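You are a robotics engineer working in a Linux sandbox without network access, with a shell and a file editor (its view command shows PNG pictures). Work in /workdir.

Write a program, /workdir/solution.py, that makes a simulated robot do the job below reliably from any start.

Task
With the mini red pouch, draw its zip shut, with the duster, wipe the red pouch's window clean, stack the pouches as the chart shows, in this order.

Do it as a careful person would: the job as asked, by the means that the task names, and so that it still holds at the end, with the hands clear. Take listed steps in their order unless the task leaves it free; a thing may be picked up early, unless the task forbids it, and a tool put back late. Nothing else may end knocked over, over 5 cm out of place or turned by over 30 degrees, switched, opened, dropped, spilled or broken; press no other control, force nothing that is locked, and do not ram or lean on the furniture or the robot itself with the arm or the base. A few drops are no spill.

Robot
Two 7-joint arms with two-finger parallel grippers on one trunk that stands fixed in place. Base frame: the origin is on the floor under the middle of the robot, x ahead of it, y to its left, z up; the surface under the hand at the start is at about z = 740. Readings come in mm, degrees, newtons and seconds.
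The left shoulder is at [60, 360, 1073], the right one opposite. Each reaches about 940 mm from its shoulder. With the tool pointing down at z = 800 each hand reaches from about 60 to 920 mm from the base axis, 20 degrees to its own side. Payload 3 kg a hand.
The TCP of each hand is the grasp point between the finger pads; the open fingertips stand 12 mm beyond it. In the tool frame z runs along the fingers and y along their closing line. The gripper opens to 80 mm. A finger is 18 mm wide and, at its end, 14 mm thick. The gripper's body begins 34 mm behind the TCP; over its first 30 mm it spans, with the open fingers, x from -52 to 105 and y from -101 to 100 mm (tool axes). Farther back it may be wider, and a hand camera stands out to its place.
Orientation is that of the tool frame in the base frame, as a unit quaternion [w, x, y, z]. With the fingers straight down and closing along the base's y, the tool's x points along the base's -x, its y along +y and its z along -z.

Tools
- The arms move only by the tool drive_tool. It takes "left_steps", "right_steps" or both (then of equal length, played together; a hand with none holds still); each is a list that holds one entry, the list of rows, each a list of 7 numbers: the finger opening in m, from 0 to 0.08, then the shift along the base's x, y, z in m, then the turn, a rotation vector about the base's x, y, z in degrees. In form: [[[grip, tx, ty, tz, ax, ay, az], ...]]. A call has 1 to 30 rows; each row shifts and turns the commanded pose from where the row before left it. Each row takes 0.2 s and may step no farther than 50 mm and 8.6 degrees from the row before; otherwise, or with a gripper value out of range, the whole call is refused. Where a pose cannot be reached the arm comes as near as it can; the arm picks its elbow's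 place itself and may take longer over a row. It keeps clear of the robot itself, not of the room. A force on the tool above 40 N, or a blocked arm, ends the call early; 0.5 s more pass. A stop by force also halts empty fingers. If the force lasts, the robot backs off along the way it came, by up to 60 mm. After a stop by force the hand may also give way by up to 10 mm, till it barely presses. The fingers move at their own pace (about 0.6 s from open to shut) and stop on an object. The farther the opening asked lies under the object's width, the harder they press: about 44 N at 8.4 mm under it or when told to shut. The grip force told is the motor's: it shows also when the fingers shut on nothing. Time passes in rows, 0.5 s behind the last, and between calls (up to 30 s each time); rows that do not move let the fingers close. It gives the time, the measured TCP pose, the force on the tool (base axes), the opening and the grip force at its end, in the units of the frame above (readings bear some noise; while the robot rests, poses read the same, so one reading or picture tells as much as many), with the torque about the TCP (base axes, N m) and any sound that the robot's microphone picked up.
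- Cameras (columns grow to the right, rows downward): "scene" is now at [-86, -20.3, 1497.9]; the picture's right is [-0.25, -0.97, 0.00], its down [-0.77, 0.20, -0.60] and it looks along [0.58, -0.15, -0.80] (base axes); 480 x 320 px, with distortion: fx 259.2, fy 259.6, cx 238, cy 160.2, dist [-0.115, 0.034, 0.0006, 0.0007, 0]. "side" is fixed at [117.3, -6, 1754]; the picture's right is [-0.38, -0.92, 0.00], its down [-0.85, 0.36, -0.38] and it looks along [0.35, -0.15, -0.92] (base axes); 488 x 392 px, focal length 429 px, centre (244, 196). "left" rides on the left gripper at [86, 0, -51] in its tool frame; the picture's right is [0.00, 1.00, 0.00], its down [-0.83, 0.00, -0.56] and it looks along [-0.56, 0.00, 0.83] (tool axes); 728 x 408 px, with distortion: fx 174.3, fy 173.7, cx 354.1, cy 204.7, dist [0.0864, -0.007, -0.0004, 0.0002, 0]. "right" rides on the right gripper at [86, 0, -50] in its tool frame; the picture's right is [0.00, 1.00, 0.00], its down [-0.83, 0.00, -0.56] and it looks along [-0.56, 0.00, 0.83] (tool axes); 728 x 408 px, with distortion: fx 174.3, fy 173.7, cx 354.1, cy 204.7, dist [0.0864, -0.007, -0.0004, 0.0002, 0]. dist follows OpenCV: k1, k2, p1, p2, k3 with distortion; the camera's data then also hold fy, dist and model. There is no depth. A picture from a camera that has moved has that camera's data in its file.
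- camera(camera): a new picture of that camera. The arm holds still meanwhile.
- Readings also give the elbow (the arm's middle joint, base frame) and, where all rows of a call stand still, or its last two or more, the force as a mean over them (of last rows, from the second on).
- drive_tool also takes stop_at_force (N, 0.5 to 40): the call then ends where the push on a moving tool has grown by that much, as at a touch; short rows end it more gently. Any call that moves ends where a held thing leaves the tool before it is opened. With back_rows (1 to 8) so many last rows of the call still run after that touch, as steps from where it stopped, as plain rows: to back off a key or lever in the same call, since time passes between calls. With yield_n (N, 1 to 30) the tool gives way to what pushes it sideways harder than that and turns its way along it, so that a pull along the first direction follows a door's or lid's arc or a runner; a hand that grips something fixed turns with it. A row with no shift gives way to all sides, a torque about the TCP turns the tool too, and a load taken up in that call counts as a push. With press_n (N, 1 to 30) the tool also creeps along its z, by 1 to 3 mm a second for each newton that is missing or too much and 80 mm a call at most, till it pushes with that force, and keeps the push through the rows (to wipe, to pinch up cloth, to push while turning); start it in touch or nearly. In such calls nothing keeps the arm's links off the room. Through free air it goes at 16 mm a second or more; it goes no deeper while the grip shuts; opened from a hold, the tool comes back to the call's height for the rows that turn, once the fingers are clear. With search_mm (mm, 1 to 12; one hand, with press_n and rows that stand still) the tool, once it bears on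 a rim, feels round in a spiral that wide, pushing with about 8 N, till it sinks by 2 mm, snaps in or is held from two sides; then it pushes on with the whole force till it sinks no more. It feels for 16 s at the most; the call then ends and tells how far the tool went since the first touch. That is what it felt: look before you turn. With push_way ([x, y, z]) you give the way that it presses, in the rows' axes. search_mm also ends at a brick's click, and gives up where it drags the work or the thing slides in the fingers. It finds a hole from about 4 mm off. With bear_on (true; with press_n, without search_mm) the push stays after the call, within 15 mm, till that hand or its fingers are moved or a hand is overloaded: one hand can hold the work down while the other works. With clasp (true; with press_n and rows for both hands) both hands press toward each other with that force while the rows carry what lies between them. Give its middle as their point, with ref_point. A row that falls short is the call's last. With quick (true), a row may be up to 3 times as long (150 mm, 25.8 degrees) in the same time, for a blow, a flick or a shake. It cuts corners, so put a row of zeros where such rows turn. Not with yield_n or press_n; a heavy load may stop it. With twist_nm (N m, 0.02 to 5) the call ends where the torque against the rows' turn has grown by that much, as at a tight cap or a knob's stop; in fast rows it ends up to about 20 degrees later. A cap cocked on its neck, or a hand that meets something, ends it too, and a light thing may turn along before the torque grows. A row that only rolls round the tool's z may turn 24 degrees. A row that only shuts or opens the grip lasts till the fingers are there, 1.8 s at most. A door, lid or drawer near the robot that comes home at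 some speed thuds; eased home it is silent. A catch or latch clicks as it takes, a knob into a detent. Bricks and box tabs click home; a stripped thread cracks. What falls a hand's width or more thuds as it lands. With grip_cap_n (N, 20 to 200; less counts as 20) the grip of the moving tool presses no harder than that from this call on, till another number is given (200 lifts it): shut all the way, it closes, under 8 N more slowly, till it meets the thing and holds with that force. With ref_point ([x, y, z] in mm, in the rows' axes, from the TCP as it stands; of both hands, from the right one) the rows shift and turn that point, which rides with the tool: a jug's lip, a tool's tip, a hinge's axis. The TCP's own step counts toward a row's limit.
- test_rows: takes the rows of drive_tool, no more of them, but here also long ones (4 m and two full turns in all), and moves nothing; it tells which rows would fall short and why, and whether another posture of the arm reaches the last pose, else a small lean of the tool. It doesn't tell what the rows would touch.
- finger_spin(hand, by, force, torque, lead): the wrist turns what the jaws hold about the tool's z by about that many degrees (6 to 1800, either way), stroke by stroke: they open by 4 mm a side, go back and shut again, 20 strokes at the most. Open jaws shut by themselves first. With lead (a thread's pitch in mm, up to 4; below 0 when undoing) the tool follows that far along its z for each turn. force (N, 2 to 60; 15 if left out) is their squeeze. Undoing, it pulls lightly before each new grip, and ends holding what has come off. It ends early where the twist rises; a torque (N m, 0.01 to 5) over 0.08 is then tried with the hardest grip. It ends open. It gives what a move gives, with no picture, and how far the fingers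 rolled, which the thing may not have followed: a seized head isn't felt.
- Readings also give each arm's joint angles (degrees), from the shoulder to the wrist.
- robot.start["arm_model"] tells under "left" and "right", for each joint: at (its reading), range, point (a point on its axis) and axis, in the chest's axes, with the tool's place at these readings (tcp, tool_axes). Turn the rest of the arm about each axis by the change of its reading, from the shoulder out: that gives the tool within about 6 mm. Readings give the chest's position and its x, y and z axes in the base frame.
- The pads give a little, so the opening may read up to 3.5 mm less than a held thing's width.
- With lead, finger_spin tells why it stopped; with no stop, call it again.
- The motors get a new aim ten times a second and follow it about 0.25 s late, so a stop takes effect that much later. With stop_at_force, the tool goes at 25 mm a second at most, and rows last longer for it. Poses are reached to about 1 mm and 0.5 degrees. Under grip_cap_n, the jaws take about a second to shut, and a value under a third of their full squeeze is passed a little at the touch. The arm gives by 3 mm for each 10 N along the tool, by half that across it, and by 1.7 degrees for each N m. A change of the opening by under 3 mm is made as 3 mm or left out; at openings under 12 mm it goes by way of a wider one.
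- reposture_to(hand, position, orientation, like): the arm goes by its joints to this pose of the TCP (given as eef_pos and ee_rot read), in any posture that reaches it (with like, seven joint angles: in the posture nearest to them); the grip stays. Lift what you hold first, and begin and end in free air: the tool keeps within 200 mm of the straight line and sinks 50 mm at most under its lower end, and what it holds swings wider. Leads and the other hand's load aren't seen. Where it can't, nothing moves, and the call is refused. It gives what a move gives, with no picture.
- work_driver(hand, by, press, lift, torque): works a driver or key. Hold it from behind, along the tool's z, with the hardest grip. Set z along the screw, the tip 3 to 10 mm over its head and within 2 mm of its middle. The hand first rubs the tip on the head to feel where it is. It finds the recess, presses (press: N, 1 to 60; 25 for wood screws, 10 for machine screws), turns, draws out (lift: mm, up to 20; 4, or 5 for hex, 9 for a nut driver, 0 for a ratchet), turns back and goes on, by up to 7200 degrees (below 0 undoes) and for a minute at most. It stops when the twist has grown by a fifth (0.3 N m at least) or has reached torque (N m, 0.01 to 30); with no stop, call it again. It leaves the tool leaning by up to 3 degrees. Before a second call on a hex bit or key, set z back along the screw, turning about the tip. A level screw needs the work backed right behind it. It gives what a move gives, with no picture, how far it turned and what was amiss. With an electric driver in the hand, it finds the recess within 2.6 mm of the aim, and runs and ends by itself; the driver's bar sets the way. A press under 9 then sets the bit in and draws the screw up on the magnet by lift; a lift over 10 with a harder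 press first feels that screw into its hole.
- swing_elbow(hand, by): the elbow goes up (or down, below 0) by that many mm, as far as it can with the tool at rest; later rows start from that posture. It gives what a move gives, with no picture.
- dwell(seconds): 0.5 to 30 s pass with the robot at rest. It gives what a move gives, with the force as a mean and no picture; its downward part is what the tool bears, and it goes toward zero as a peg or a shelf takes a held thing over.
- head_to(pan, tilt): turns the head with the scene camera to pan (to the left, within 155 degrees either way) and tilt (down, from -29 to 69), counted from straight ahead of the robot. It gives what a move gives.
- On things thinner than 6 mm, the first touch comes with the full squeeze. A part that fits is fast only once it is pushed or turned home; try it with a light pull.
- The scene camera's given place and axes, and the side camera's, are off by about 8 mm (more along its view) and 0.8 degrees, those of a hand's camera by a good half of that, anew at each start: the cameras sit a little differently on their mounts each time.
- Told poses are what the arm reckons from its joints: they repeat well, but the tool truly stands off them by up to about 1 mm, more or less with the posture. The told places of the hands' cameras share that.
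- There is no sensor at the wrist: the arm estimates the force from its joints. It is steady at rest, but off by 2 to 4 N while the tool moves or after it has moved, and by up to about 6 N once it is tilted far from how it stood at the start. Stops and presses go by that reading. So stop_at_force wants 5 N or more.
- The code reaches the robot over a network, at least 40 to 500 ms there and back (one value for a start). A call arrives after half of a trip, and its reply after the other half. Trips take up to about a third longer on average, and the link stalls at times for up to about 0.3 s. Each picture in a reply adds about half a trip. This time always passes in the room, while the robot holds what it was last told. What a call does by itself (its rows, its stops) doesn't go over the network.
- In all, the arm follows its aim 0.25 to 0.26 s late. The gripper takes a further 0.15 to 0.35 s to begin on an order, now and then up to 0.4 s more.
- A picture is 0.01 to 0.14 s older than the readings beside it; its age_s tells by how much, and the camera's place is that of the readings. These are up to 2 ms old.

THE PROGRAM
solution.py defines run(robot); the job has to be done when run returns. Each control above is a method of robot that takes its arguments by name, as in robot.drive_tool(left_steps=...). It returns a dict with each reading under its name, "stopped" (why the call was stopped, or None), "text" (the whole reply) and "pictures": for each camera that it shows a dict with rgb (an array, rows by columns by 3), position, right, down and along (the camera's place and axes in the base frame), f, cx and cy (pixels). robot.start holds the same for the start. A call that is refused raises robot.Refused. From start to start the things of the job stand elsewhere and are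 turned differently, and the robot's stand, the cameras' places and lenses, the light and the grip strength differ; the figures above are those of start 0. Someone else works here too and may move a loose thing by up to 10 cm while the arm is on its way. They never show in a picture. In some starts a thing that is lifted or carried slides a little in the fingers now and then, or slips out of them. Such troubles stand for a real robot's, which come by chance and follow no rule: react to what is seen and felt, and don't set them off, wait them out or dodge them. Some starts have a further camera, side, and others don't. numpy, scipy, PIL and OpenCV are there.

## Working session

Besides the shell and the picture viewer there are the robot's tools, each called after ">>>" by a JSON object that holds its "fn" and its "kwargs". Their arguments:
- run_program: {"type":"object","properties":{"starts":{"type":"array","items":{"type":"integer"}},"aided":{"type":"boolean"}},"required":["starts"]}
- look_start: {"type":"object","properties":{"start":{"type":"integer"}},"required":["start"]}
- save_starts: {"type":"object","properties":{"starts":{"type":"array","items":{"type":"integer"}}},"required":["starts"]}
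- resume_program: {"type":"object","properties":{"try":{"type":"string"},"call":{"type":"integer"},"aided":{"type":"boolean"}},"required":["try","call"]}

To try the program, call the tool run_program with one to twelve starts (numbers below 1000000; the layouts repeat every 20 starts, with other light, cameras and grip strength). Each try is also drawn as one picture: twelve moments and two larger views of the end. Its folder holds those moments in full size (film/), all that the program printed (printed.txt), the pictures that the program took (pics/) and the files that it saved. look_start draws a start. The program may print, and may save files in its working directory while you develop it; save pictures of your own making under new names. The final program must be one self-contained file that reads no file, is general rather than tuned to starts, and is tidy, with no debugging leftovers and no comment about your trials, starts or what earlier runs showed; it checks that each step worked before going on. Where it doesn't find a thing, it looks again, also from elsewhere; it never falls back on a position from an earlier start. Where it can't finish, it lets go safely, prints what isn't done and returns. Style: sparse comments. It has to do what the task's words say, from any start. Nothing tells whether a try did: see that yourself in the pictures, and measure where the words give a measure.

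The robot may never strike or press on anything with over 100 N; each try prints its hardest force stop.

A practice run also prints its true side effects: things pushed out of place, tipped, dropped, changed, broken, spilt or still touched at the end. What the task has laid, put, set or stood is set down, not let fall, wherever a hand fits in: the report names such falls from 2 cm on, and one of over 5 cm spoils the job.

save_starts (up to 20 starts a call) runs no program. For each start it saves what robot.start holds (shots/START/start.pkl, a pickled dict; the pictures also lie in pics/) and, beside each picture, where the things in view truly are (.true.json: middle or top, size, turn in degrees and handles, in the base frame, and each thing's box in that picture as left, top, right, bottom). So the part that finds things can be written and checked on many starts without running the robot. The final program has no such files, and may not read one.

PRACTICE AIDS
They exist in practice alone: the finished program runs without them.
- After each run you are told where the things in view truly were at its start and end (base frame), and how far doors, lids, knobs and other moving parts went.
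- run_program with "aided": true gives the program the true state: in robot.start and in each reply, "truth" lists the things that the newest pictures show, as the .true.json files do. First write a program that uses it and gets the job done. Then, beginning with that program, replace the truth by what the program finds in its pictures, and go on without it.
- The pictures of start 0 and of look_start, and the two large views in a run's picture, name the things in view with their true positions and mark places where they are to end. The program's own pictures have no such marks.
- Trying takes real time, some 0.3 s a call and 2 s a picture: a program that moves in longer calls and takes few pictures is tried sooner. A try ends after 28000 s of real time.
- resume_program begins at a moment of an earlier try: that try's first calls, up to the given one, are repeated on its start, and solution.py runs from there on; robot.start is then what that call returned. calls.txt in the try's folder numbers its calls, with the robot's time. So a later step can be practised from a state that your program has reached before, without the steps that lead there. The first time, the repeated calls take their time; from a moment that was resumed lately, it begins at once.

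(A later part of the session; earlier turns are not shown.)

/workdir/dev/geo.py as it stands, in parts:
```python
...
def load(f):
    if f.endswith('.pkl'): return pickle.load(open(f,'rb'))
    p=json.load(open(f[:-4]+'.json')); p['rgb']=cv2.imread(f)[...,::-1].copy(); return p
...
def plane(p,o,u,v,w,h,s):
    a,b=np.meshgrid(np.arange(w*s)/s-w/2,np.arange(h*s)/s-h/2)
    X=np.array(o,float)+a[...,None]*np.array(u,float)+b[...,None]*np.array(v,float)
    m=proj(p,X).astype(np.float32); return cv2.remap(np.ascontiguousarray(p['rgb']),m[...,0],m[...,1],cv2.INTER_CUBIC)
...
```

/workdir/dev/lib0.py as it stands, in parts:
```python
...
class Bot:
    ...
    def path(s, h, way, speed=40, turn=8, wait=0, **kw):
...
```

View /workdir/tmp/m1.png

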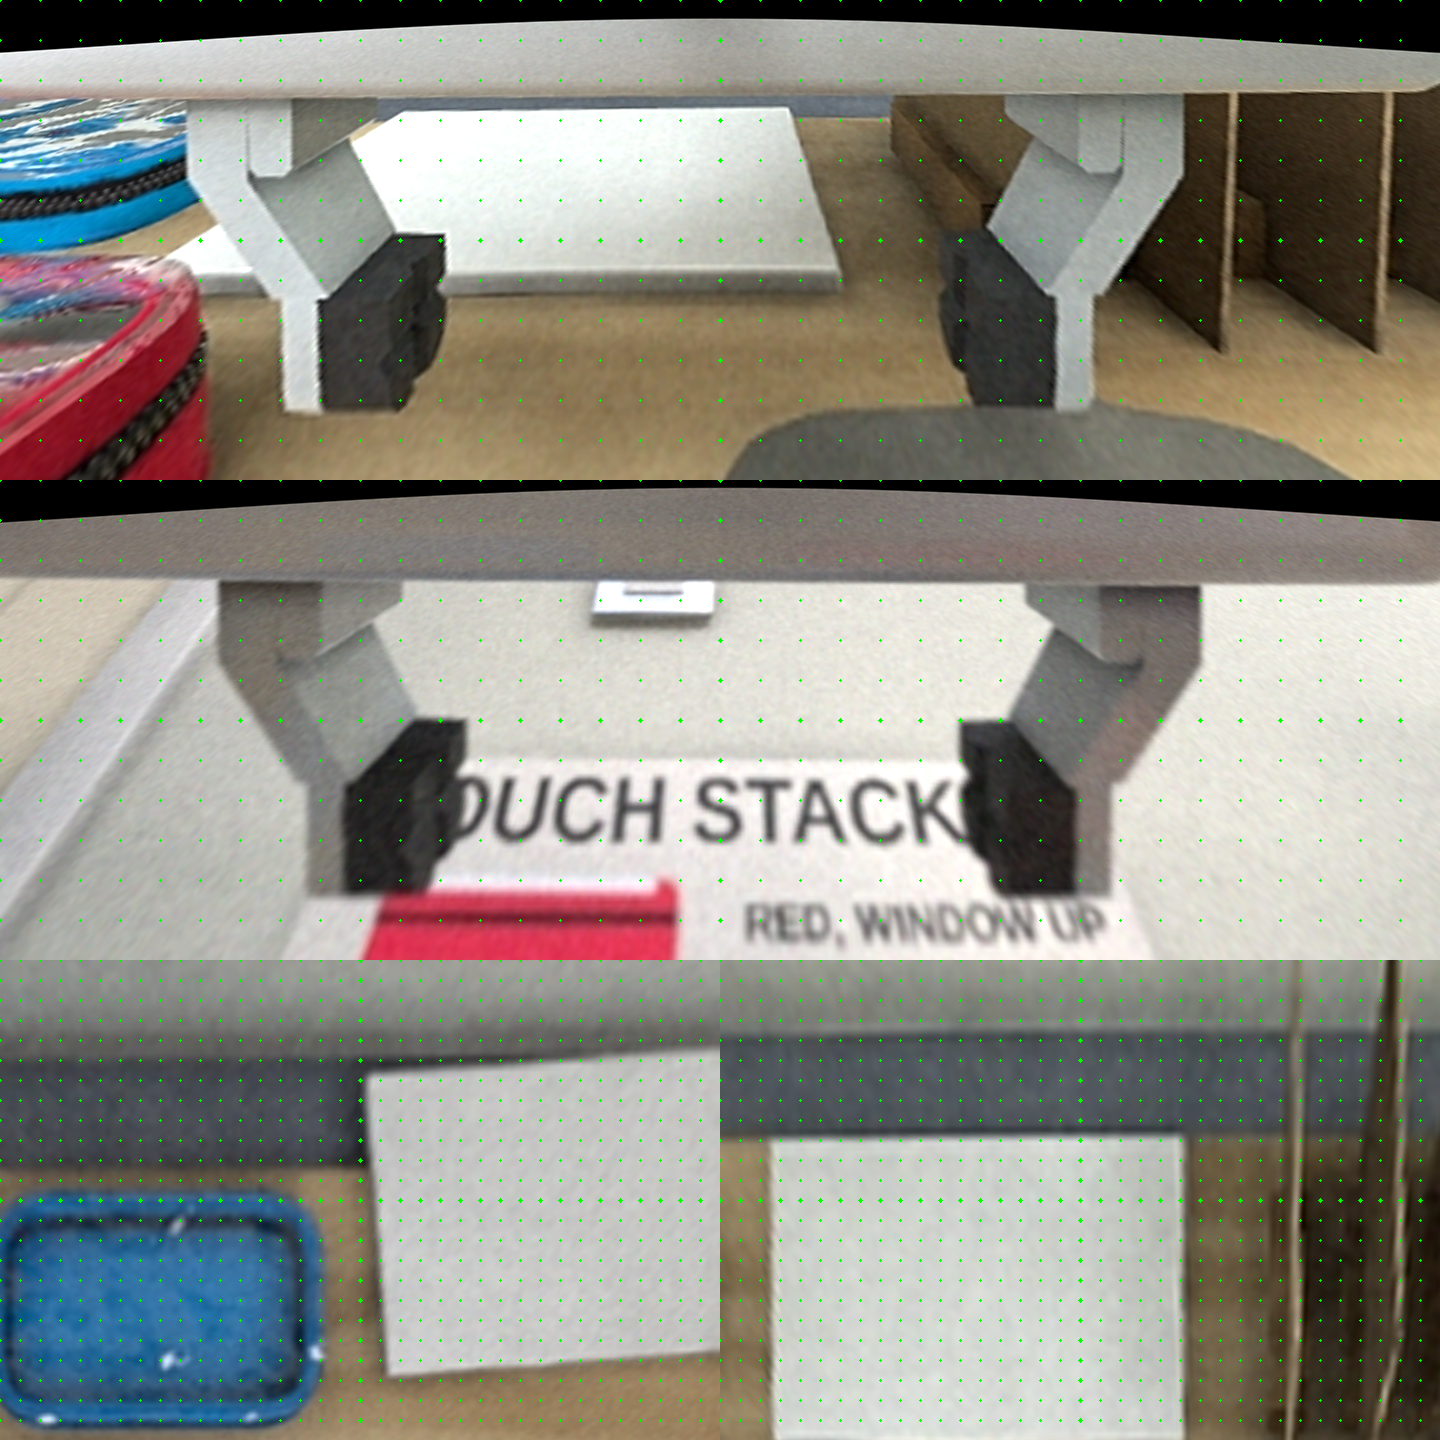

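```bash
cd /workdir && ls . dev runs && cat dev/lib0.py && cat dev/e7.py && cat dev/e8.py
```

```text
.:
dev
pics
runs
shots
solution.py
start0
tmp

dev:
e1.py
e2.py
e3.py
e4.py
e5.py
e6.py
e7.py
e8.py
geo.py
kin.py
lib0.py
mont.py

runs:
002_start5
003_start5
004_start5
005_start5
006_start5
007_start5
008_start5
009_start5
010_start5
import numpy as np, cv2, pickle, time
from scipy.spatial.transform import Rotation as Rot

np.set_printoptions(suppress=True, precision=2, linewidth=200)
DOWN = np.array([[-1., 0, 0], [0, 1, 0], [0, 0, -1]])
def rot(axis, deg):
    a = {'x': [1, 0, 0], 'y': [0, 1, 0], 'z': [0, 0, 1]}[axis] if isinstance(axis, str) else axis
    a = np.array(a, float)
    return Rot.from_rotvec(a / np.linalg.norm(a) * np.radians(deg)).as_matrix()
def rotvec(R): return Rot.from_matrix(R).as_rotvec(degrees=True)
def V(*a): return np.array(a, float)

class Bot:
    def __init__(s, robot):
        s.r = robot; s.last = robot.start; s.n = 0
        s.cmd = {}; s.grip = {}
        for h in ('left', 'right'):
            s.sync(h); s.grip[h] = s.last[h + '_opening']
    def pos(s, h): return np.array(s.last[h + '_eef_pos'], float)
    def R(s, h):
        w, x, y, z = s.last[h + '_ee_rot']
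        return Rot.from_quat([x, y, z, w]).as_matrix()
    def F(s, h): return np.array(s.last[h + '_contact_force'], float)
    def sync(s, h): s.cmd[h] = (s.pos(h), s.R(h))
    def rows(s, h, way, speed=40, turn=8):
        p, R = s.cmd[h]; out = []
        for w in way:
            q, Q, g = (list(w) + [None, None])[:3]
            q = p if q is None else np.array(q, float); Q = R if Q is None else Q
            if g is not None: s.grip[h] = g
            rv = rotvec(Q @ R.T)
            n = max(1, int(np.ceil(np.linalg.norm(q - p) / speed)), int(np.ceil(np.linalg.norm(rv) / turn)))
            out += [[min(s.grip[h], 80) / 1000, *map(float, (q - p) / n / 1000), *map(float, rv / n)]] * n
            p, R = q, Q
        s.cmd[h] = (p, R)
        return out
    def note(s, o):
        s.last = {**s.last, **o}; s.n += 1
    def show(s, h, o, t0):
        print(f"[{s.n}] t={o.get('t')} {h} pos={s.pos(h)} err={np.round(s.pos(h)-s.cmd[h][0],1)} rerr={np.round(rotvec(s.R(h)@s.cmd[h][1].T),1)} F={s.F(h)} open={s.last[h+'_opening']} gf={s.last[h+'_gripper_force']} q={s.last[h+'_joint angles']} stop={o.get('stopped')} snd={o.get('sound')} real={time.time()-t0:.1f}")
    def path(s, h, way, speed=40, turn=8, wait=0, **kw):
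        rows = s.rows(h, way, speed, turn)
        rows += [[rows[-1][0], 0, 0, 0, 0, 0, 0]] * wait
        for i in range(0, len(rows), 30):
            t0 = time.time()
            o = s.r.drive_tool(**{h + '_steps': [rows[i:i + 30]]}, **kw)
            s.note(o); s.show(h, o, t0)
            if o['stopped']: break
        s.sync(h)
        return o
    def go(s, h, p=None, R=None, g=None, **kw): return s.path(h, [(p, R, g)], **kw)
    def by(s, h, d, **kw): return s.go(h, s.cmd[h][0] + np.array(d, float), **kw)
    def both(s, wl, wr, speed=40, turn=8, **kw):
        a = s.rows('left', wl, speed, turn); b = s.rows('right', wr, speed, turn)
        n = max(len(a), len(b))
        a += [[a[-1][0], 0, 0, 0, 0, 0, 0]] * (n - len(a)); b += [[b[-1][0], 0, 0, 0, 0, 0, 0]] * (n - len(b))
        for i in range(0, n, 30):
            t0 = time.time()
            o = s.r.drive_tool(left_steps=[a[i:i + 30]], right_steps=[b[i:i + 30]], **kw)
            s.note(o); s.show('left', o, t0); s.show('right', o, t0)
            if o['stopped']: break
        s.sync('left'); s.sync('right')
        return o
    def pic(s, cam, name=None):
        t0 = time.time()
        o = s.r.camera(camera=cam); s.note(o)
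        p = o['pictures'][cam]
        print(f'[{s.n}] pic {cam} {name} real={time.time()-t0:.1f}')
        if name: pickle.dump({**p, 'truth': o.get('truth'), 'read': {k: v for k, v in s.last.items() if k not in ('pictures', 'arm_model')}}, open(name + '.pkl', 'wb'))
        return p
    def truth(s, name, o=None):
        return [t for t in (o or s.last).get('truth') or [] if t['name'] == name]

CAM = V(86, 0, -51); CAMDIR = V(-0.564, 0, 0.826)
def view(target, dist, R):
    return np.array(target, float) - R @ (CAM + CAMDIR * dist)
def camat(c, R): return np.array(c, float) - R @ CAM
def tr(b, name, near):
    T = b.truth(name)
    if T:
        t = min(T, key=lambda t: np.linalg.norm(np.array(t['centre'][:2]) - np.array(near[:2]))); print('      ', {k: v for k, v in t.items() if k not in ('name', 'box')})
        return t
def Rz(a): return rot('z', a)
def track(s, off):
    a, bb, r = 49.5, 73, 24
    if s <= a - r: return V(s, -bb - off, 0), 90
    s -= a - r
    if s <= r * np.pi / 2:
        t = s / r
        return V(a - r + (r + off) * np.sin(t), -bb + r - (r + off) * np.cos(t), 0), 90 + np.degrees(t)
    return V(a + off, -bb + r + s - r * np.pi / 2, 0), 180
def run(robot):
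    b = Bot(robot); b.grip['right'] = 0
    c = V(473, -41, 0); N = 'mini red pouch'; P = Rz(3)
    RL = Rz(-50) @ rot('y', -17) @ DOWN
    b.go('left', c + V(-5, 33, 830), RL, g=50)
    b.go('left', c + V(-5, 33, 772), speed=8); tr(b, N, c)
    o = b.go('left', wait=4, press_n=22, bear_on=True, push_way=[0, 0, -1]); tr(b, N, c); print(o['text'][:300])
    b.pic('left', 'd4l')
    def at(s):
        p, a = track(s, 3); a = min(a, 155)
        return (c + P @ (p + Rz(a) @ V(-13, 0, 0)) + V(0, 0, 766), P @ Rz(a) @ DOWN)
    S = [-25, 45, 63, 72, 81, 90]
    for i in range(5):
        b.path('right', [at(s) for s in np.arange(S[i], S[i + 1] + 1, 4.5)], speed=8, wait=2); tr(b, N, c)
        b.pic('right', f'd5_{i}')
        if np.linalg.norm(b.F('right')) > 9: break
    b.go('right', *at(68), speed=6); tr(b, N, c)
    b.go('right', g=14, wait=3); b.pic('right', 'd6'); tr(b, N, c)
    b.by('right', (15, -10, 5), speed=10)
    b.by('left', (0, 0, 70), speed=15)
    b.by('left', (0, 200, 70))
    b.go('right', c + V(50, -50, 815), Rz(165) @ rot('y', -15) @ DOWN); b.pic('right', 'd7'); tr(b, N, c)
def run(robot):
    b = Bot(robot)
    c = V(470, -41, 0); N = 'mini red pouch'; d = V(470, -270, 0); D = 'duster'
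    b.go('right', V(470, -150, 900), Rz(90) @ DOWN, 40)
    b.go('right', d + V(0, 0, 900), DOWN)
    RL = Rz(-90) @ rot('y', -15) @ DOWN
    b.go('left', camat((470, 230, 900), RL), RL, 80)
    b.go('right', d + V(0, 0, 790))
    b.go('right', d + V(0, 0, 762.5), speed=8, wait=2); b.pic('right', 'w0'); tr(b, D, d)
    b.go('right', g=0, wait=3); b.pic('right', 'w1'); tr(b, D, d)
    b.go('right', d + V(0, 0, 870), speed=20); b.pic('right', 'w2'); tr(b, D, d)
    b.go('right', c + V(0, 0, 870)); b.pic('left', 'w3l'); tr(b, D, d)
    b.go('right', c + V(0, 0, 792), speed=10, wait=2); b.pic('right', 'w4'); b.pic('left', 'w4l'); tr(b, D, d); tr(b, N, c)
    for i, q in enumerate([(0, 45), (0, -45), (25, -45), (25, 45), (-25, 45), (-25, -45)]):
        b.go('right', c + V(*q, 792), speed=12); tr(b, N, c)
        if i in (0, 3): b.pic('right', f'w5_{i}'); b.pic('left', f'w5l_{i}')
```

```bash
cd /workdir && cat dev/geo.py dev/kin.py dev/mont.py; cat shots/5/pics/*scene*.true.json
```

```text
import numpy as np, cv2, pickle, json
def load(f):
    if f.endswith('.pkl'): return pickle.load(open(f,'rb'))
    p=json.load(open(f[:-4]+'.json')); p['rgb']=cv2.imread(f)[...,::-1].copy(); return p
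def KD(p): return np.array([[p['f'],0,p['cx']],[0,p.get('fy',p['f']),p['cy']],[0,0,1.]]), np.array(p.get('dist',[0]*5),float)
def axes(p): return np.array([p['right'],p['down'],p['along']],float)
def proj(p,X):
    X=np.asarray(X,float); c=(X-np.array(p['position']))@axes(p).T
    z=np.maximum(c[...,2],1e-3); x=c[...,0]/z;y=c[...,1]/z
    K,D=KD(p); r=np.minimum(x*x+y*y,7); k=1+D[0]*r+D[1]*r*r+D[4]*r**3
    u=x*k+2*D[2]*x*y+D[3]*(r+2*x*x); v=y*k+D[2]*(r+2*y*y)+2*D[3]*x*y
    return np.stack([u*K[0,0]+K[0,2],v*K[1,1]+K[1,2]],-1)
def ray(p,uv):
    K,D=KD(p); n=cv2.undistortPointsIter(np.array(uv,float).reshape(-1,1,2),K,D,None,None,(3,50,1e-9)).reshape(-1,2)
    d=np.c_[n,np.ones(len(n))]@axes(p); return (d/np.linalg.norm(d,axis=1)[:,None]).squeeze()
def onz(p,uv,z):
    d=ray(p,uv); o=np.array(p['position']); return o+d*((z-o[2])/d[...,2])[...,None]
def tri(obs):
    A=np.zeros((3,3));b=np.zeros(3)
    for p,uv in obs:
        d=ray(p,uv);M=np.eye(3)-np.outer(d,d);A+=M;b+=M@np.array(p['position'])
    return np.linalg.solve(A,b)
def plane(p,o,u,v,w,h,s):
    a,b=np.meshgrid(np.arange(w*s)/s-w/2,np.arange(h*s)/s-h/2)
    X=np.array(o,float)+a[...,None]*np.array(u,float)+b[...,None]*np.array(v,float)
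    m=proj(p,X).astype(np.float32); return cv2.remap(np.ascontiguousarray(p['rgb']),m[...,0],m[...,1],cv2.INTER_CUBIC)
def gridded(p,o,u,v,w,h,s,step=10,gain=1.0):
    im=np.clip(plane(p,o,u,v,w,h,s)[...,::-1]*gain,0,255).astype(np.uint8).copy()
    for a in range(-int(w/2//step)*step,int(w/2),step):
        for b in range(-int(h/2//step)*step,int(h/2),step):
            cv2.circle(im,(int((a+w/2)*s),int((b+h/2)*s)),2 if (a==0 or b==0) else 1,(0,255,0),-1)
    return im
import numpy as np, pickle
from scipy.spatial.transform import Rotation as Rot
from scipy.spatial import cKDTree
from lib0 import rot, Rz, DOWN, V, rotvec
AM = pickle.load(open('/workdir/shots/5/start.pkl','rb'))['arm_model']
def rod(a,t):
    K=np.array([[0,-a[2],a[1]],[a[2],0,-a[0]],[-a[1],a[0],0]]); return np.eye(3)+np.sin(t)*K+(1-np.cos(t))*K@K
def fk(h,q):
    m=AM[h]; R=np.eye(3); t=V(0,0,1073); P=[];A=[]
    for i in range(7):
        p=np.array(m['point'][i]); a=np.array(m['axis'][i]); a=a/np.linalg.norm(a)
        P.append(R@p+t); A.append(R@a)
        r=rod(a,np.radians(q[i]-m['at'][i])); t=t+R@(p-r@p); R=R@r
    return R@np.array(m['tcp'])+t, R@np.array(m['tool_axes']).T, np.array(P), np.array(A)
def jac(h,q):
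    p,R,P,A=fk(h,q); return p,R,np.vstack([np.cross(A,p-P).T/1000,A.T])
def box(x,y,z,s=8):
    g=[np.linspace(a,b,int(abs(b-a)/s)+2) for a,b in (x,y,z)]
    X=np.stack(np.meshgrid(*g,indexing='ij'),-1); m=np.ones(X.shape[:3],bool); m[1:-1,1:-1,1:-1]=False
    return X[m]
def cyl(r,z0,z1):
    a,z=np.meshgrid(np.linspace(0,2*np.pi,36),np.arange(z0,z1+1,8)); return np.c_[r*np.cos(a).ravel(),r*np.sin(a).ravel(),z.ravel()]
HAND=np.vstack([box((-24,24),(-102,102),(-34,-60)),box((-32,32),(-104,104),(-60,-100)),box((-52,-30),(-25,25),(-52,-100)),box((62,108),(-22,22),(-36,-85)),box((30,70),(-10,10),(-70,-110)),cyl(47,-160,-100),cyl(54,-295,-160)])
def hand(p,R,g=0):
    f=np.vstack([box((-9,9),(g/2,g/2+15),(12,-8),4),box((-10,10),(g/2,g/2+26),(-18,-34),4)])
    return np.vstack([HAND,f,f*[1,-1,1]])@R.T+p
def dist(a,b): return cKDTree(a).query(b)[0].min()
import sys, cv2, numpy as np, pickle
# usage: mont.py out cols scale files... ; file may be path[:x0,y0,x1,y1][:r]
out, cols, sc = sys.argv[1], int(sys.argv[2]), float(sys.argv[3])
I=[]
for f in sys.argv[4:]:
    a=f.split(':')
    im = pickle.load(open(a[0],'rb'))['rgb'][...,::-1].copy() if a[0].endswith('.pkl') else cv2.imread(a[0])
    for o in a[1:]:
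        if o=='r': im=im[::-1,::-1].copy()
        else:
            x0,y0,x1,y1=map(int,o.split(',')); im=im[y0:y1,x0:x1]
    im=cv2.resize(im,None,fx=sc,fy=sc,interpolation=cv2.INTER_CUBIC if sc>1 else cv2.INTER_AREA)
    cv2.putText(im,'/'.join(a[0].split('/')[-3:]).replace('runs/','').replace('pics/','')[:-4],(3,12),0,0.45,(0,255,255),1)
    I.append(im)
H=max(i.shape[0] for i in I);W=max(i.shape[1] for i in I)
I=[cv2.copyMakeBorder(i,0,H-i.shape[0],0,W-i.shape[1],0) for i in I]
while len(I)%cols: I.append(I[0]*0)
cv2.imwrite(out,np.vstack([np.hstack(I[i:i+cols]) for i in range(0,len(I),cols)]))
{"time_s": 0.0, "things": [{"name": "mini red pouch", "centre": [467.0, -42.0, 768.0], "corners": [[405.0, -108.0, 767.0], [515.0, -110.0, 761.0], [515.0, 30.0, 761.0], [425.0, 31.0, 771.0]], "top_z": 786.0, "box": [210, 162, 256, 193]}, {"name": "duster", "centre": [470.0, -270.0, 751.0], "corners": [[421.0, -218.0, 750.0], [420.0, -322.0, 750.0], [519.0, -322.0, 750.0], [520.0, -217.0, 750.0]], "top_z": 758.0, "own_corners": [[519.0, -322.0, 750.0], [520.0, -217.0, 750.0], [421.0, -218.0, 750.0], [420.0, -322.0, 750.0]], "lies_open": 1.0, "box": [276, 161, 312, 188]}, {"name": "packing card", "centre": [625.0, -293.0, 804.0], "size": [160.0, 110.0, 2.0], "yaw": 0.0, "tilt": 89, "foot_top_z": [749.0, 859.0], "box": [287, 112, 300, 159]}, {"name": "packing card", "centre": [625.0, -329.0, 804.0], "size": [160.0, 110.0, 2.0], "yaw": 0.0, "tilt": 89, "foot_top_z": [749.0, 859.0], "box": [296, 115, 310, 158]}, {"name": "packing card", "centre": [625.0, -365.0, 804.0], "size": [160.0, 110.0, 2.0], "yaw": 0.0, "tilt": 89, "foot_top_z": [749.0, 859.0], "box": [303, 112, 319, 158]}, {"name": "packing card", "centre": [625.0, -401.0, 804.0], "size": [160.0, 110.0, 2.0], "yaw": 0.0, "tilt":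 89, "foot_top_z": [749.0, 859.0], "box": [312, 111, 329, 157]}, {"name": "mini blue pouch", "centre": [480.0, 228.0, 761.0], "corners": [[435.0, 300.0, 757.0], [435.0, 160.0, 764.0], [534.0, 156.0, 750.0], [526.0, 301.0, 757.0]], "top_z": 773.0, "box": [136, 167, 181, 197]}, {"name": "mini blue pouch", "centre": [645.0, 253.0, 761.0], "corners": [[599.0, 327.0, 757.0], [600.0, 185.0, 763.0], [698.0, 181.0, 750.0], [691.0, 326.0, 757.0]], "top_z": 773.0, "box": [137, 137, 178, 162]}, {"name": "mini blue pouch", "centre": [645.0, 66.0, 761.0], "corners": [[600.0, 138.0, 757.0], [600.0, -2.0, 757.0], [699.0, -6.0, 750.0], [690.0, 139.0, 764.0]], "top_z": 773.0, "box": [184, 134, 223, 158]}, {"name": "white stacking plate", "centre": [640.0, -145.0, 753.0], "size": [200.0, 145.0, 8.0], "yaw": -90.0, "tilt": 0, "foot_top_z": [749.0, 757.0], "box": [230, 131, 283, 159]}, {"name": "pouch batch board", "centre": [555.0, -40.0, 755.0], "size": [760.0, 330.0, 31.0], "yaw": -90.0, "tilt": 0, "foot_top_z": [740.0, 771.0], "box": [126, 130, 339, 208]}]}
```

View /workdir/start0/pics/000_scene.png

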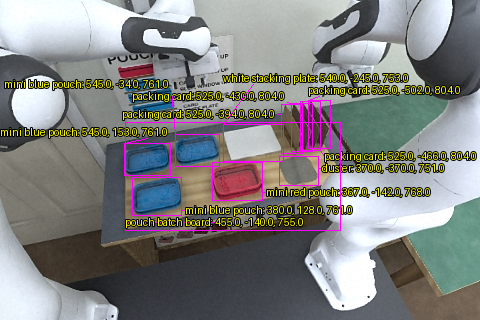

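```bash
cd /workdir && ls tmp pics runs/* | head -250
```

```text
pics:

runs/002_start5:
a_blue.pkl
a_blue_front.pkl
a_chart.pkl
a_duster.pkl
a_duster2.pkl
a_rack.pkl
a_red130.pkl
a_red200.pkl
a_red_front.pkl
a_red_left.pkl
a_red_right.pkl
a_scene.pkl
calls.txt
film
film.png
pics
printed.txt
solution.py

runs/003_start5:
b_backright.pkl
b_blue0.pkl
b_blue1.pkl
b_blue1l.pkl
b_blue2l.pkl
b_front.pkl
b_left.pkl
b_right.pkl
calls.txt
film
film.png
pics
printed.txt
solution.py

runs/004_start5:
c0.pkl
c1.pkl
c1l.pkl
c2.pkl
c2l.pkl
c3.pkl
c3l.pkl
c4.pkl
c5.pkl
c5l.pkl
c6.pkl
c6l.pkl
c_back.pkl
calls.txt
film
film.png
pics
printed.txt
solution.py

runs/005_start5:
calls.txt
d0.pkl
d1.pkl
d2.pkl
d2l.pkl
d3.pkl
d3s.pkl
d4l.pkl
d5_0.pkl
d5_2.pkl
d5_4.pkl
d6l.pkl
d6s.pkl
film
film.png
pics
printed.txt
solution.py

runs/006_start5:
calls.txt
d0.pkl
d1.pkl
d2.pkl
d3.pkl
d5_0.pkl
d5_1.pkl
d5_2.pkl
d6l.pkl
d6s.pkl
film
film.png
pics
printed.txt
solution.py

runs/007_start5:
calls.txt
d4.pkl
d4l.pkl
d5_0.pkl
d5_1.pkl
d5_2.pkl
d5_3.pkl
d5_4.pkl
d6l.pkl
d6s.pkl
film
film.png
pics
printed.txt
solution.py

runs/008_start5:
calls.txt
d4l.pkl
d5_0.pkl
d5_1.pkl
d5_2.pkl
d5_3.pkl
d5_4.pkl
d6.pkl
d7.pkl
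film
film.png
pics
printed.txt
solution.py

runs/009_start5:
calls.txt
d4l.pkl
d5_0.pkl
d5_1.pkl
d5_2.pkl
d5_3.pkl
d5_4.pkl
d6.pkl
d7.pkl
film
film.png
pics
printed.txt
solution.py

runs/010_start5:
calls.txt
film
film.png
pics
printed.txt
solution.py
w0.pkl
w1.pkl
w2.pkl
w3l.pkl
w4.pkl
w4l.pkl
w5_0.pkl
w5_3.pkl
w5l_0.pkl
w5l_3.pkl

tmp:
all_scene0.png
all_scene1.png
all_side0.png
all_side1.png
m1.png
m2.png
m3.png
summ.py
t.py
```

```bash
cd /workdir && python dev/mont.py tmp/m1.png 2 1 runs/002_start5/a_chart.pkl:r runs/002_start5/a_red130.pkl:r runs/002_start5/a_red200.pkl:r runs/002_start5/a_rack.pkl:r runs/002_start5/a_duster.pkl:r runs/002_start5/a_blue.pkl:r; cat runs/010_start5/printed.txt | cut -c1-250 | tail -30
```

```text
[7] t=72.2 right pos=[ 471.3 -270.   763.8] err=[0.5 0.1 0.5] rerr=[-0.1  0.1 -0.1] F=[-1.   1.8  5.3] open=4.1 gf=10.3 q=[-24.4, 25.8, 27.5, 146.2, -48.4, 15.6, 48.1] stop=None snd=None real=22.7
[8] pic right w1 real=3.8
       {'centre': [471.0, -272.0, 753.0], 'corners': [[421.0, -239.0, 751.0], [424.0, -308.0, 750.0], [519.0, -305.0, 750.0], [519.0, -234.0, 750.0]], 'top_z': 772.0, 'own_corners': [[519.0, -305.0, 750.0], [519.0, -234.0, 750.0], [421.0, -239.0, 751
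[9] t=74.8 right pos=[ 469.1 -270.1  868. ] err=[-0.9 -0.1 -2. ] rerr=[0.1 0.1 0. ] F=[ 1.1 -0.1 -2.3] open=3.4 gf=7.8 q=[-50.7, 3.6, 61.7, 152.9, -7.1, 25.6, 17.6] stop=None snd=None real=9.0
[10] pic right w2 real=3.1
       {'centre': [469.0, -270.0, 839.0], 'corners': [[417.0, -275.0, 828.0], [424.0, -296.0, 856.0], [523.0, -272.0, 853.0], [517.0, -241.0, 838.0]], 'top_z': 869.0, 'own_corners': [[506.0, -267.0, 810.0], [512.0, -239.0, 829.0], [421.0, -269.0, 820
[11] t=77.3 right pos=[469.8 -41.  870.4] err=[-0.2  0.   0.4] rerr=[-0.3  0.  -0. ] F=[ 3.1 -0.5 -0.7] open=3.4 gf=7.9 q=[-14.0, 23.0, 50.4, 132.1, -30.4, 36.9, 59.4] stop=None snd=None real=6.9
[12] pic left w3l real=3.3
       {'centre': [469.0, -42.0, 841.0], 'corners': [[417.0, -45.0, 830.0], [424.0, -67.0, 857.0], [523.0, -45.0, 855.0], [519.0, -13.0, 839.0]], 'top_z': 870.0, 'own_corners': [[507.0, -44.0, 812.0], [514.0, -11.0, 830.0], [421.0, -39.0, 822.0], [42
[13] t=80.6 right pos=[469.3 -40.8 792.4] err=[-0.7  0.2  0.4] rerr=[ 0.2 -0.1  0. ] F=[-2.3  0.8  2.6] open=3.4 gf=7.9 q=[-5.0, 33.5, 38.7, 129.7, -43.5, 30.2, 68.2] stop=None snd=None real=8.8
[14] pic right w4 real=2.3
[15] pic left w4l real=3.0
       {'centre': [469.0, -38.0, 780.0], 'corners': [[420.0, -16.0, 783.0], [423.0, -62.0, 791.0], [520.0, -47.0, 793.0], [512.0, -2.0, 783.0]], 'top_z': 796.0, 'own_corners': [[515.0, -47.0, 780.0], [512.0, -2.0, 783.0], [420.0, -16.0, 783.0], [425.
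       {'centre': [471.0, -43.0, 766.0], 'corners': [[425.0, 29.0, 761.0], [425.0, -112.0, 761.0], [533.0, -105.0, 750.0], [515.0, 29.0, 761.0]], 'top_z': 784.0}
[16] t=83.4 right pos=[470.4   3.  791.5] err=[ 0.4 -1.  -0.5] rerr=[-0.1  0.1 -0. ] F=[ 0.3 -2.   2.6] open=3.5 gf=8.1 q=[0.7, 36.8, 38.1, 123.8, -42.7, 33.2, 70.7] stop=None snd=None real=6.2
       {'centre': [469.0, -11.0, 766.0], 'corners': [[423.0, 61.0, 761.0], [425.0, -80.0, 761.0], [534.0, -69.0, 750.0], [514.0, 61.0, 761.0]], 'top_z': 784.0}
[17] pic right w5_0 real=3.5
[18] pic left w5l_0 real=2.9
[19] t=86.8 right pos=[470.6 -84.7 792.8] err=[0.6 1.3 0.8] rerr=[ 0.1 -0.1  0. ] F=[3.6 0.4 0.5] open=3.5 gf=7.5 q=[-10.2, 30.5, 38.7, 134.6, -43.4, 27.4, 64.5] stop=None snd=None real=9.8
       {'centre': [466.0, -83.0, 766.0], 'corners': [[420.0, -13.0, 761.0], [422.0, -153.0, 761.0], [512.0, -151.0, 761.0], [510.0, -11.0, 761.0]], 'top_z': 784.0}
[20] t=88.2 right pos=[494.7 -86.5 791.5] err=[-0.3 -0.5 -0.5] rerr=[ 0.   0.1 -0. ] F=[-1.4  1.4  1.5] open=3.4 gf=7.9 q=[-10.2, 32.7, 37.9, 130.7, -42.6, 29.3, 62.0] stop=None snd=None real=5.3
       {'centre': [483.0, -86.0, 766.0], 'corners': [[436.0, -16.0, 761.0], [440.0, -156.0, 761.0], [546.0, -136.0, 760.0], [526.0, -13.0, 761.0]], 'top_z': 784.0}
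[21] t=90.7 right pos=[494.3   4.1 792.2] err=[-0.7  0.1  0.2] rerr=[-0.1  0.   0. ] F=[ 0.8 -1.5  2.2] open=3.4 gf=7.7 q=[0.2, 39.0, 38.0, 119.9, -42.3, 35.3, 68.4] stop=None snd=None real=11.9
       {'centre': [484.0, -6.0, 766.0], 'corners': [[435.0, 64.0, 771.0], [442.0, -77.0, 761.0], [547.0, -65.0, 750.0], [525.0, 68.0, 761.0]], 'top_z': 784.0}
[22] pic right w5_3 real=3.2
[23] pic left w5l_3 real=3.2
[24] t=93.5 right pos=[445.3   4.5 792.5] err=[0.3 0.5 0.5] rerr=[ 0.1 -0.1  0. ] F=[-0.3 -0.5  0.3] open=3.4 gf=8.2 q=[1.5, 34.6, 38.3, 127.5, -43.0, 31.3, 73.2] stop=None snd=None real=8.1
       {'centre': [449.0, -5.0, 766.0], 'corners': [[398.0, 63.0, 771.0], [409.0, -77.0, 761.0], [518.0, -58.0, 750.0], [488.0, 70.0, 761.0]], 'top_z': 784.0}
[25] t=95.9 right pos=[445.5 -86.4 791.8] err=[ 0.5 -0.4 -0.2] rerr=[ 0.1 -0.   0. ] F=[-0.3  2.5  0.6] open=3.4 gf=8.3 q=[-9.6, 28.2, 38.6, 138.6, -44.0, 25.0, 66.9] stop=None snd=None real=9.5
       {'centre': [448.0, -87.0, 766.0], 'corners': [[396.0, -20.0, 761.0], [410.0, -160.0, 761.0], [510.0, -137.0, 771.0], [486.0, -11.0, 761.0]], 'top_z': 784.0}
```

View /workdir/tmp/m1.png

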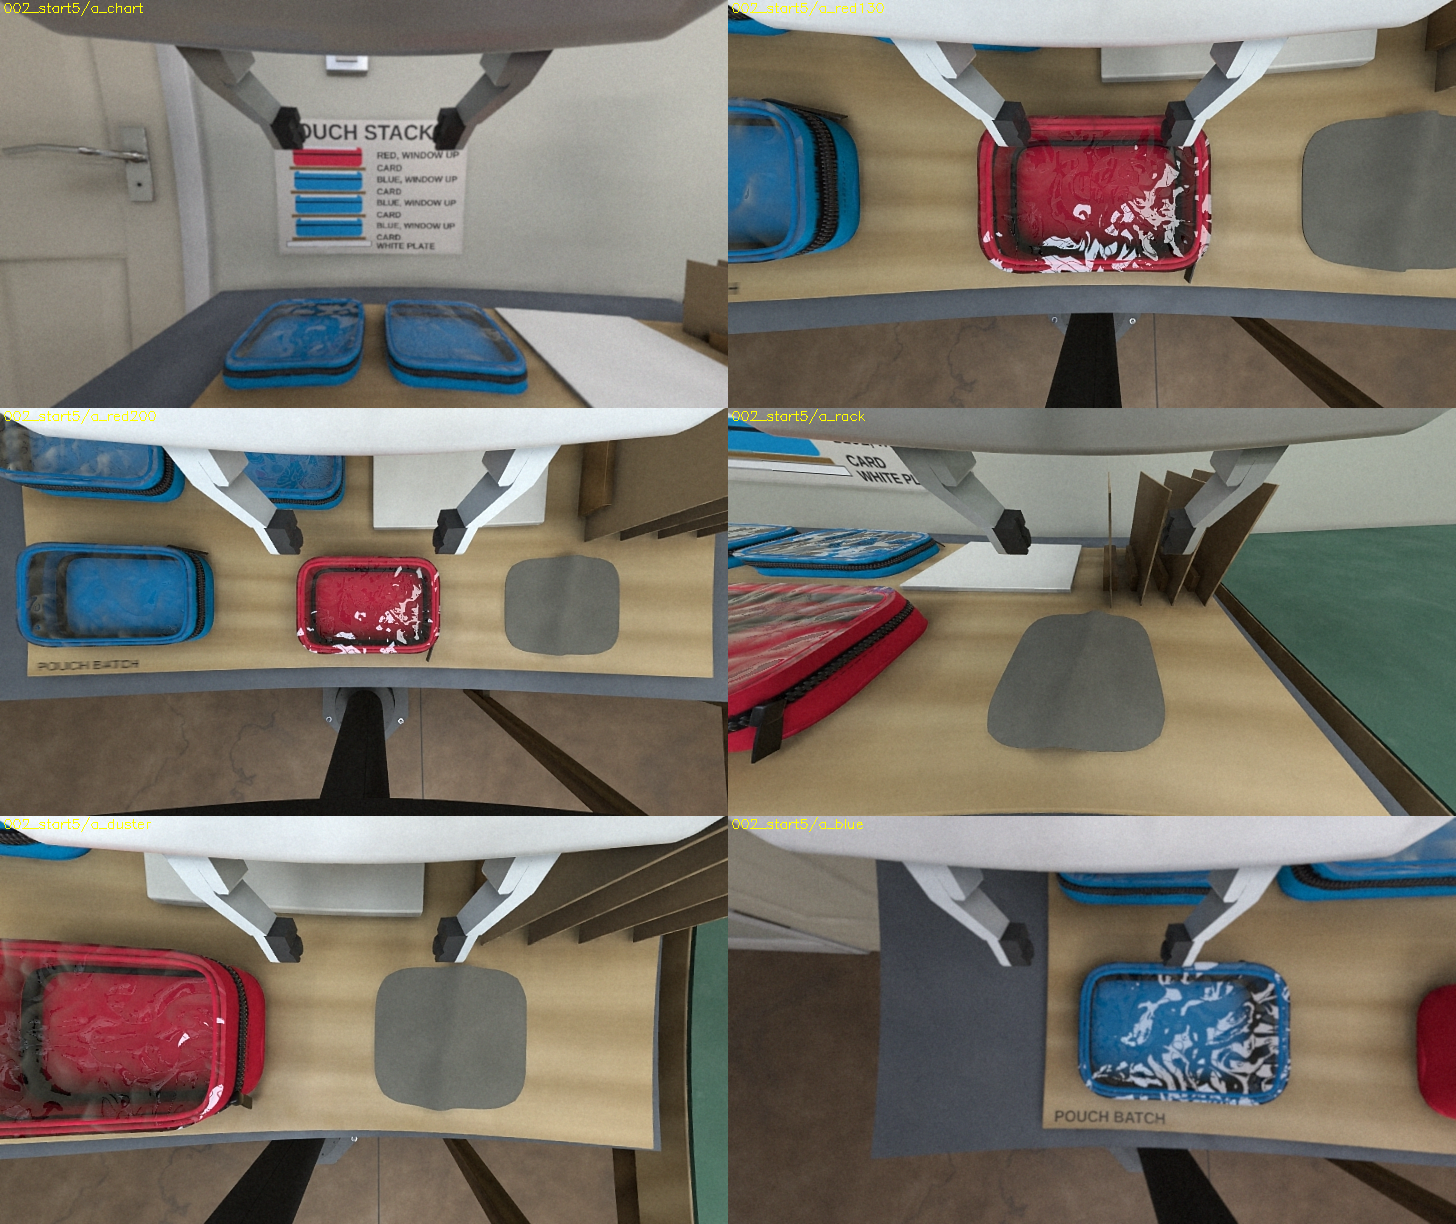

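```bash
cd /workdir && cat > tmp/t.py <<'E'
import sys; sys.path.insert(0,'dev')
from geo import *
I=[]
for f in ['002_start5/a_red130','002_start5/a_red_front','002_start5/a_red_left','002_start5/a_red_right','002_start5/a_duster','003_start5/b_front','003_start5/b_left','003_start5/b_right','009_start5/d7']:
    p=load(f'runs/{f}.pkl')
    I.append(plane(p,(470,-40,783),(0,-1,0),(-1,0,0),170,120,3)[...,::-1])
cv2.imwrite('tmp/m1.png',np.vstack([np.hstack(I[i:i+3]) for i in (0,3,6)]))
E
python tmp/t.py
```

```text
(no output)
```

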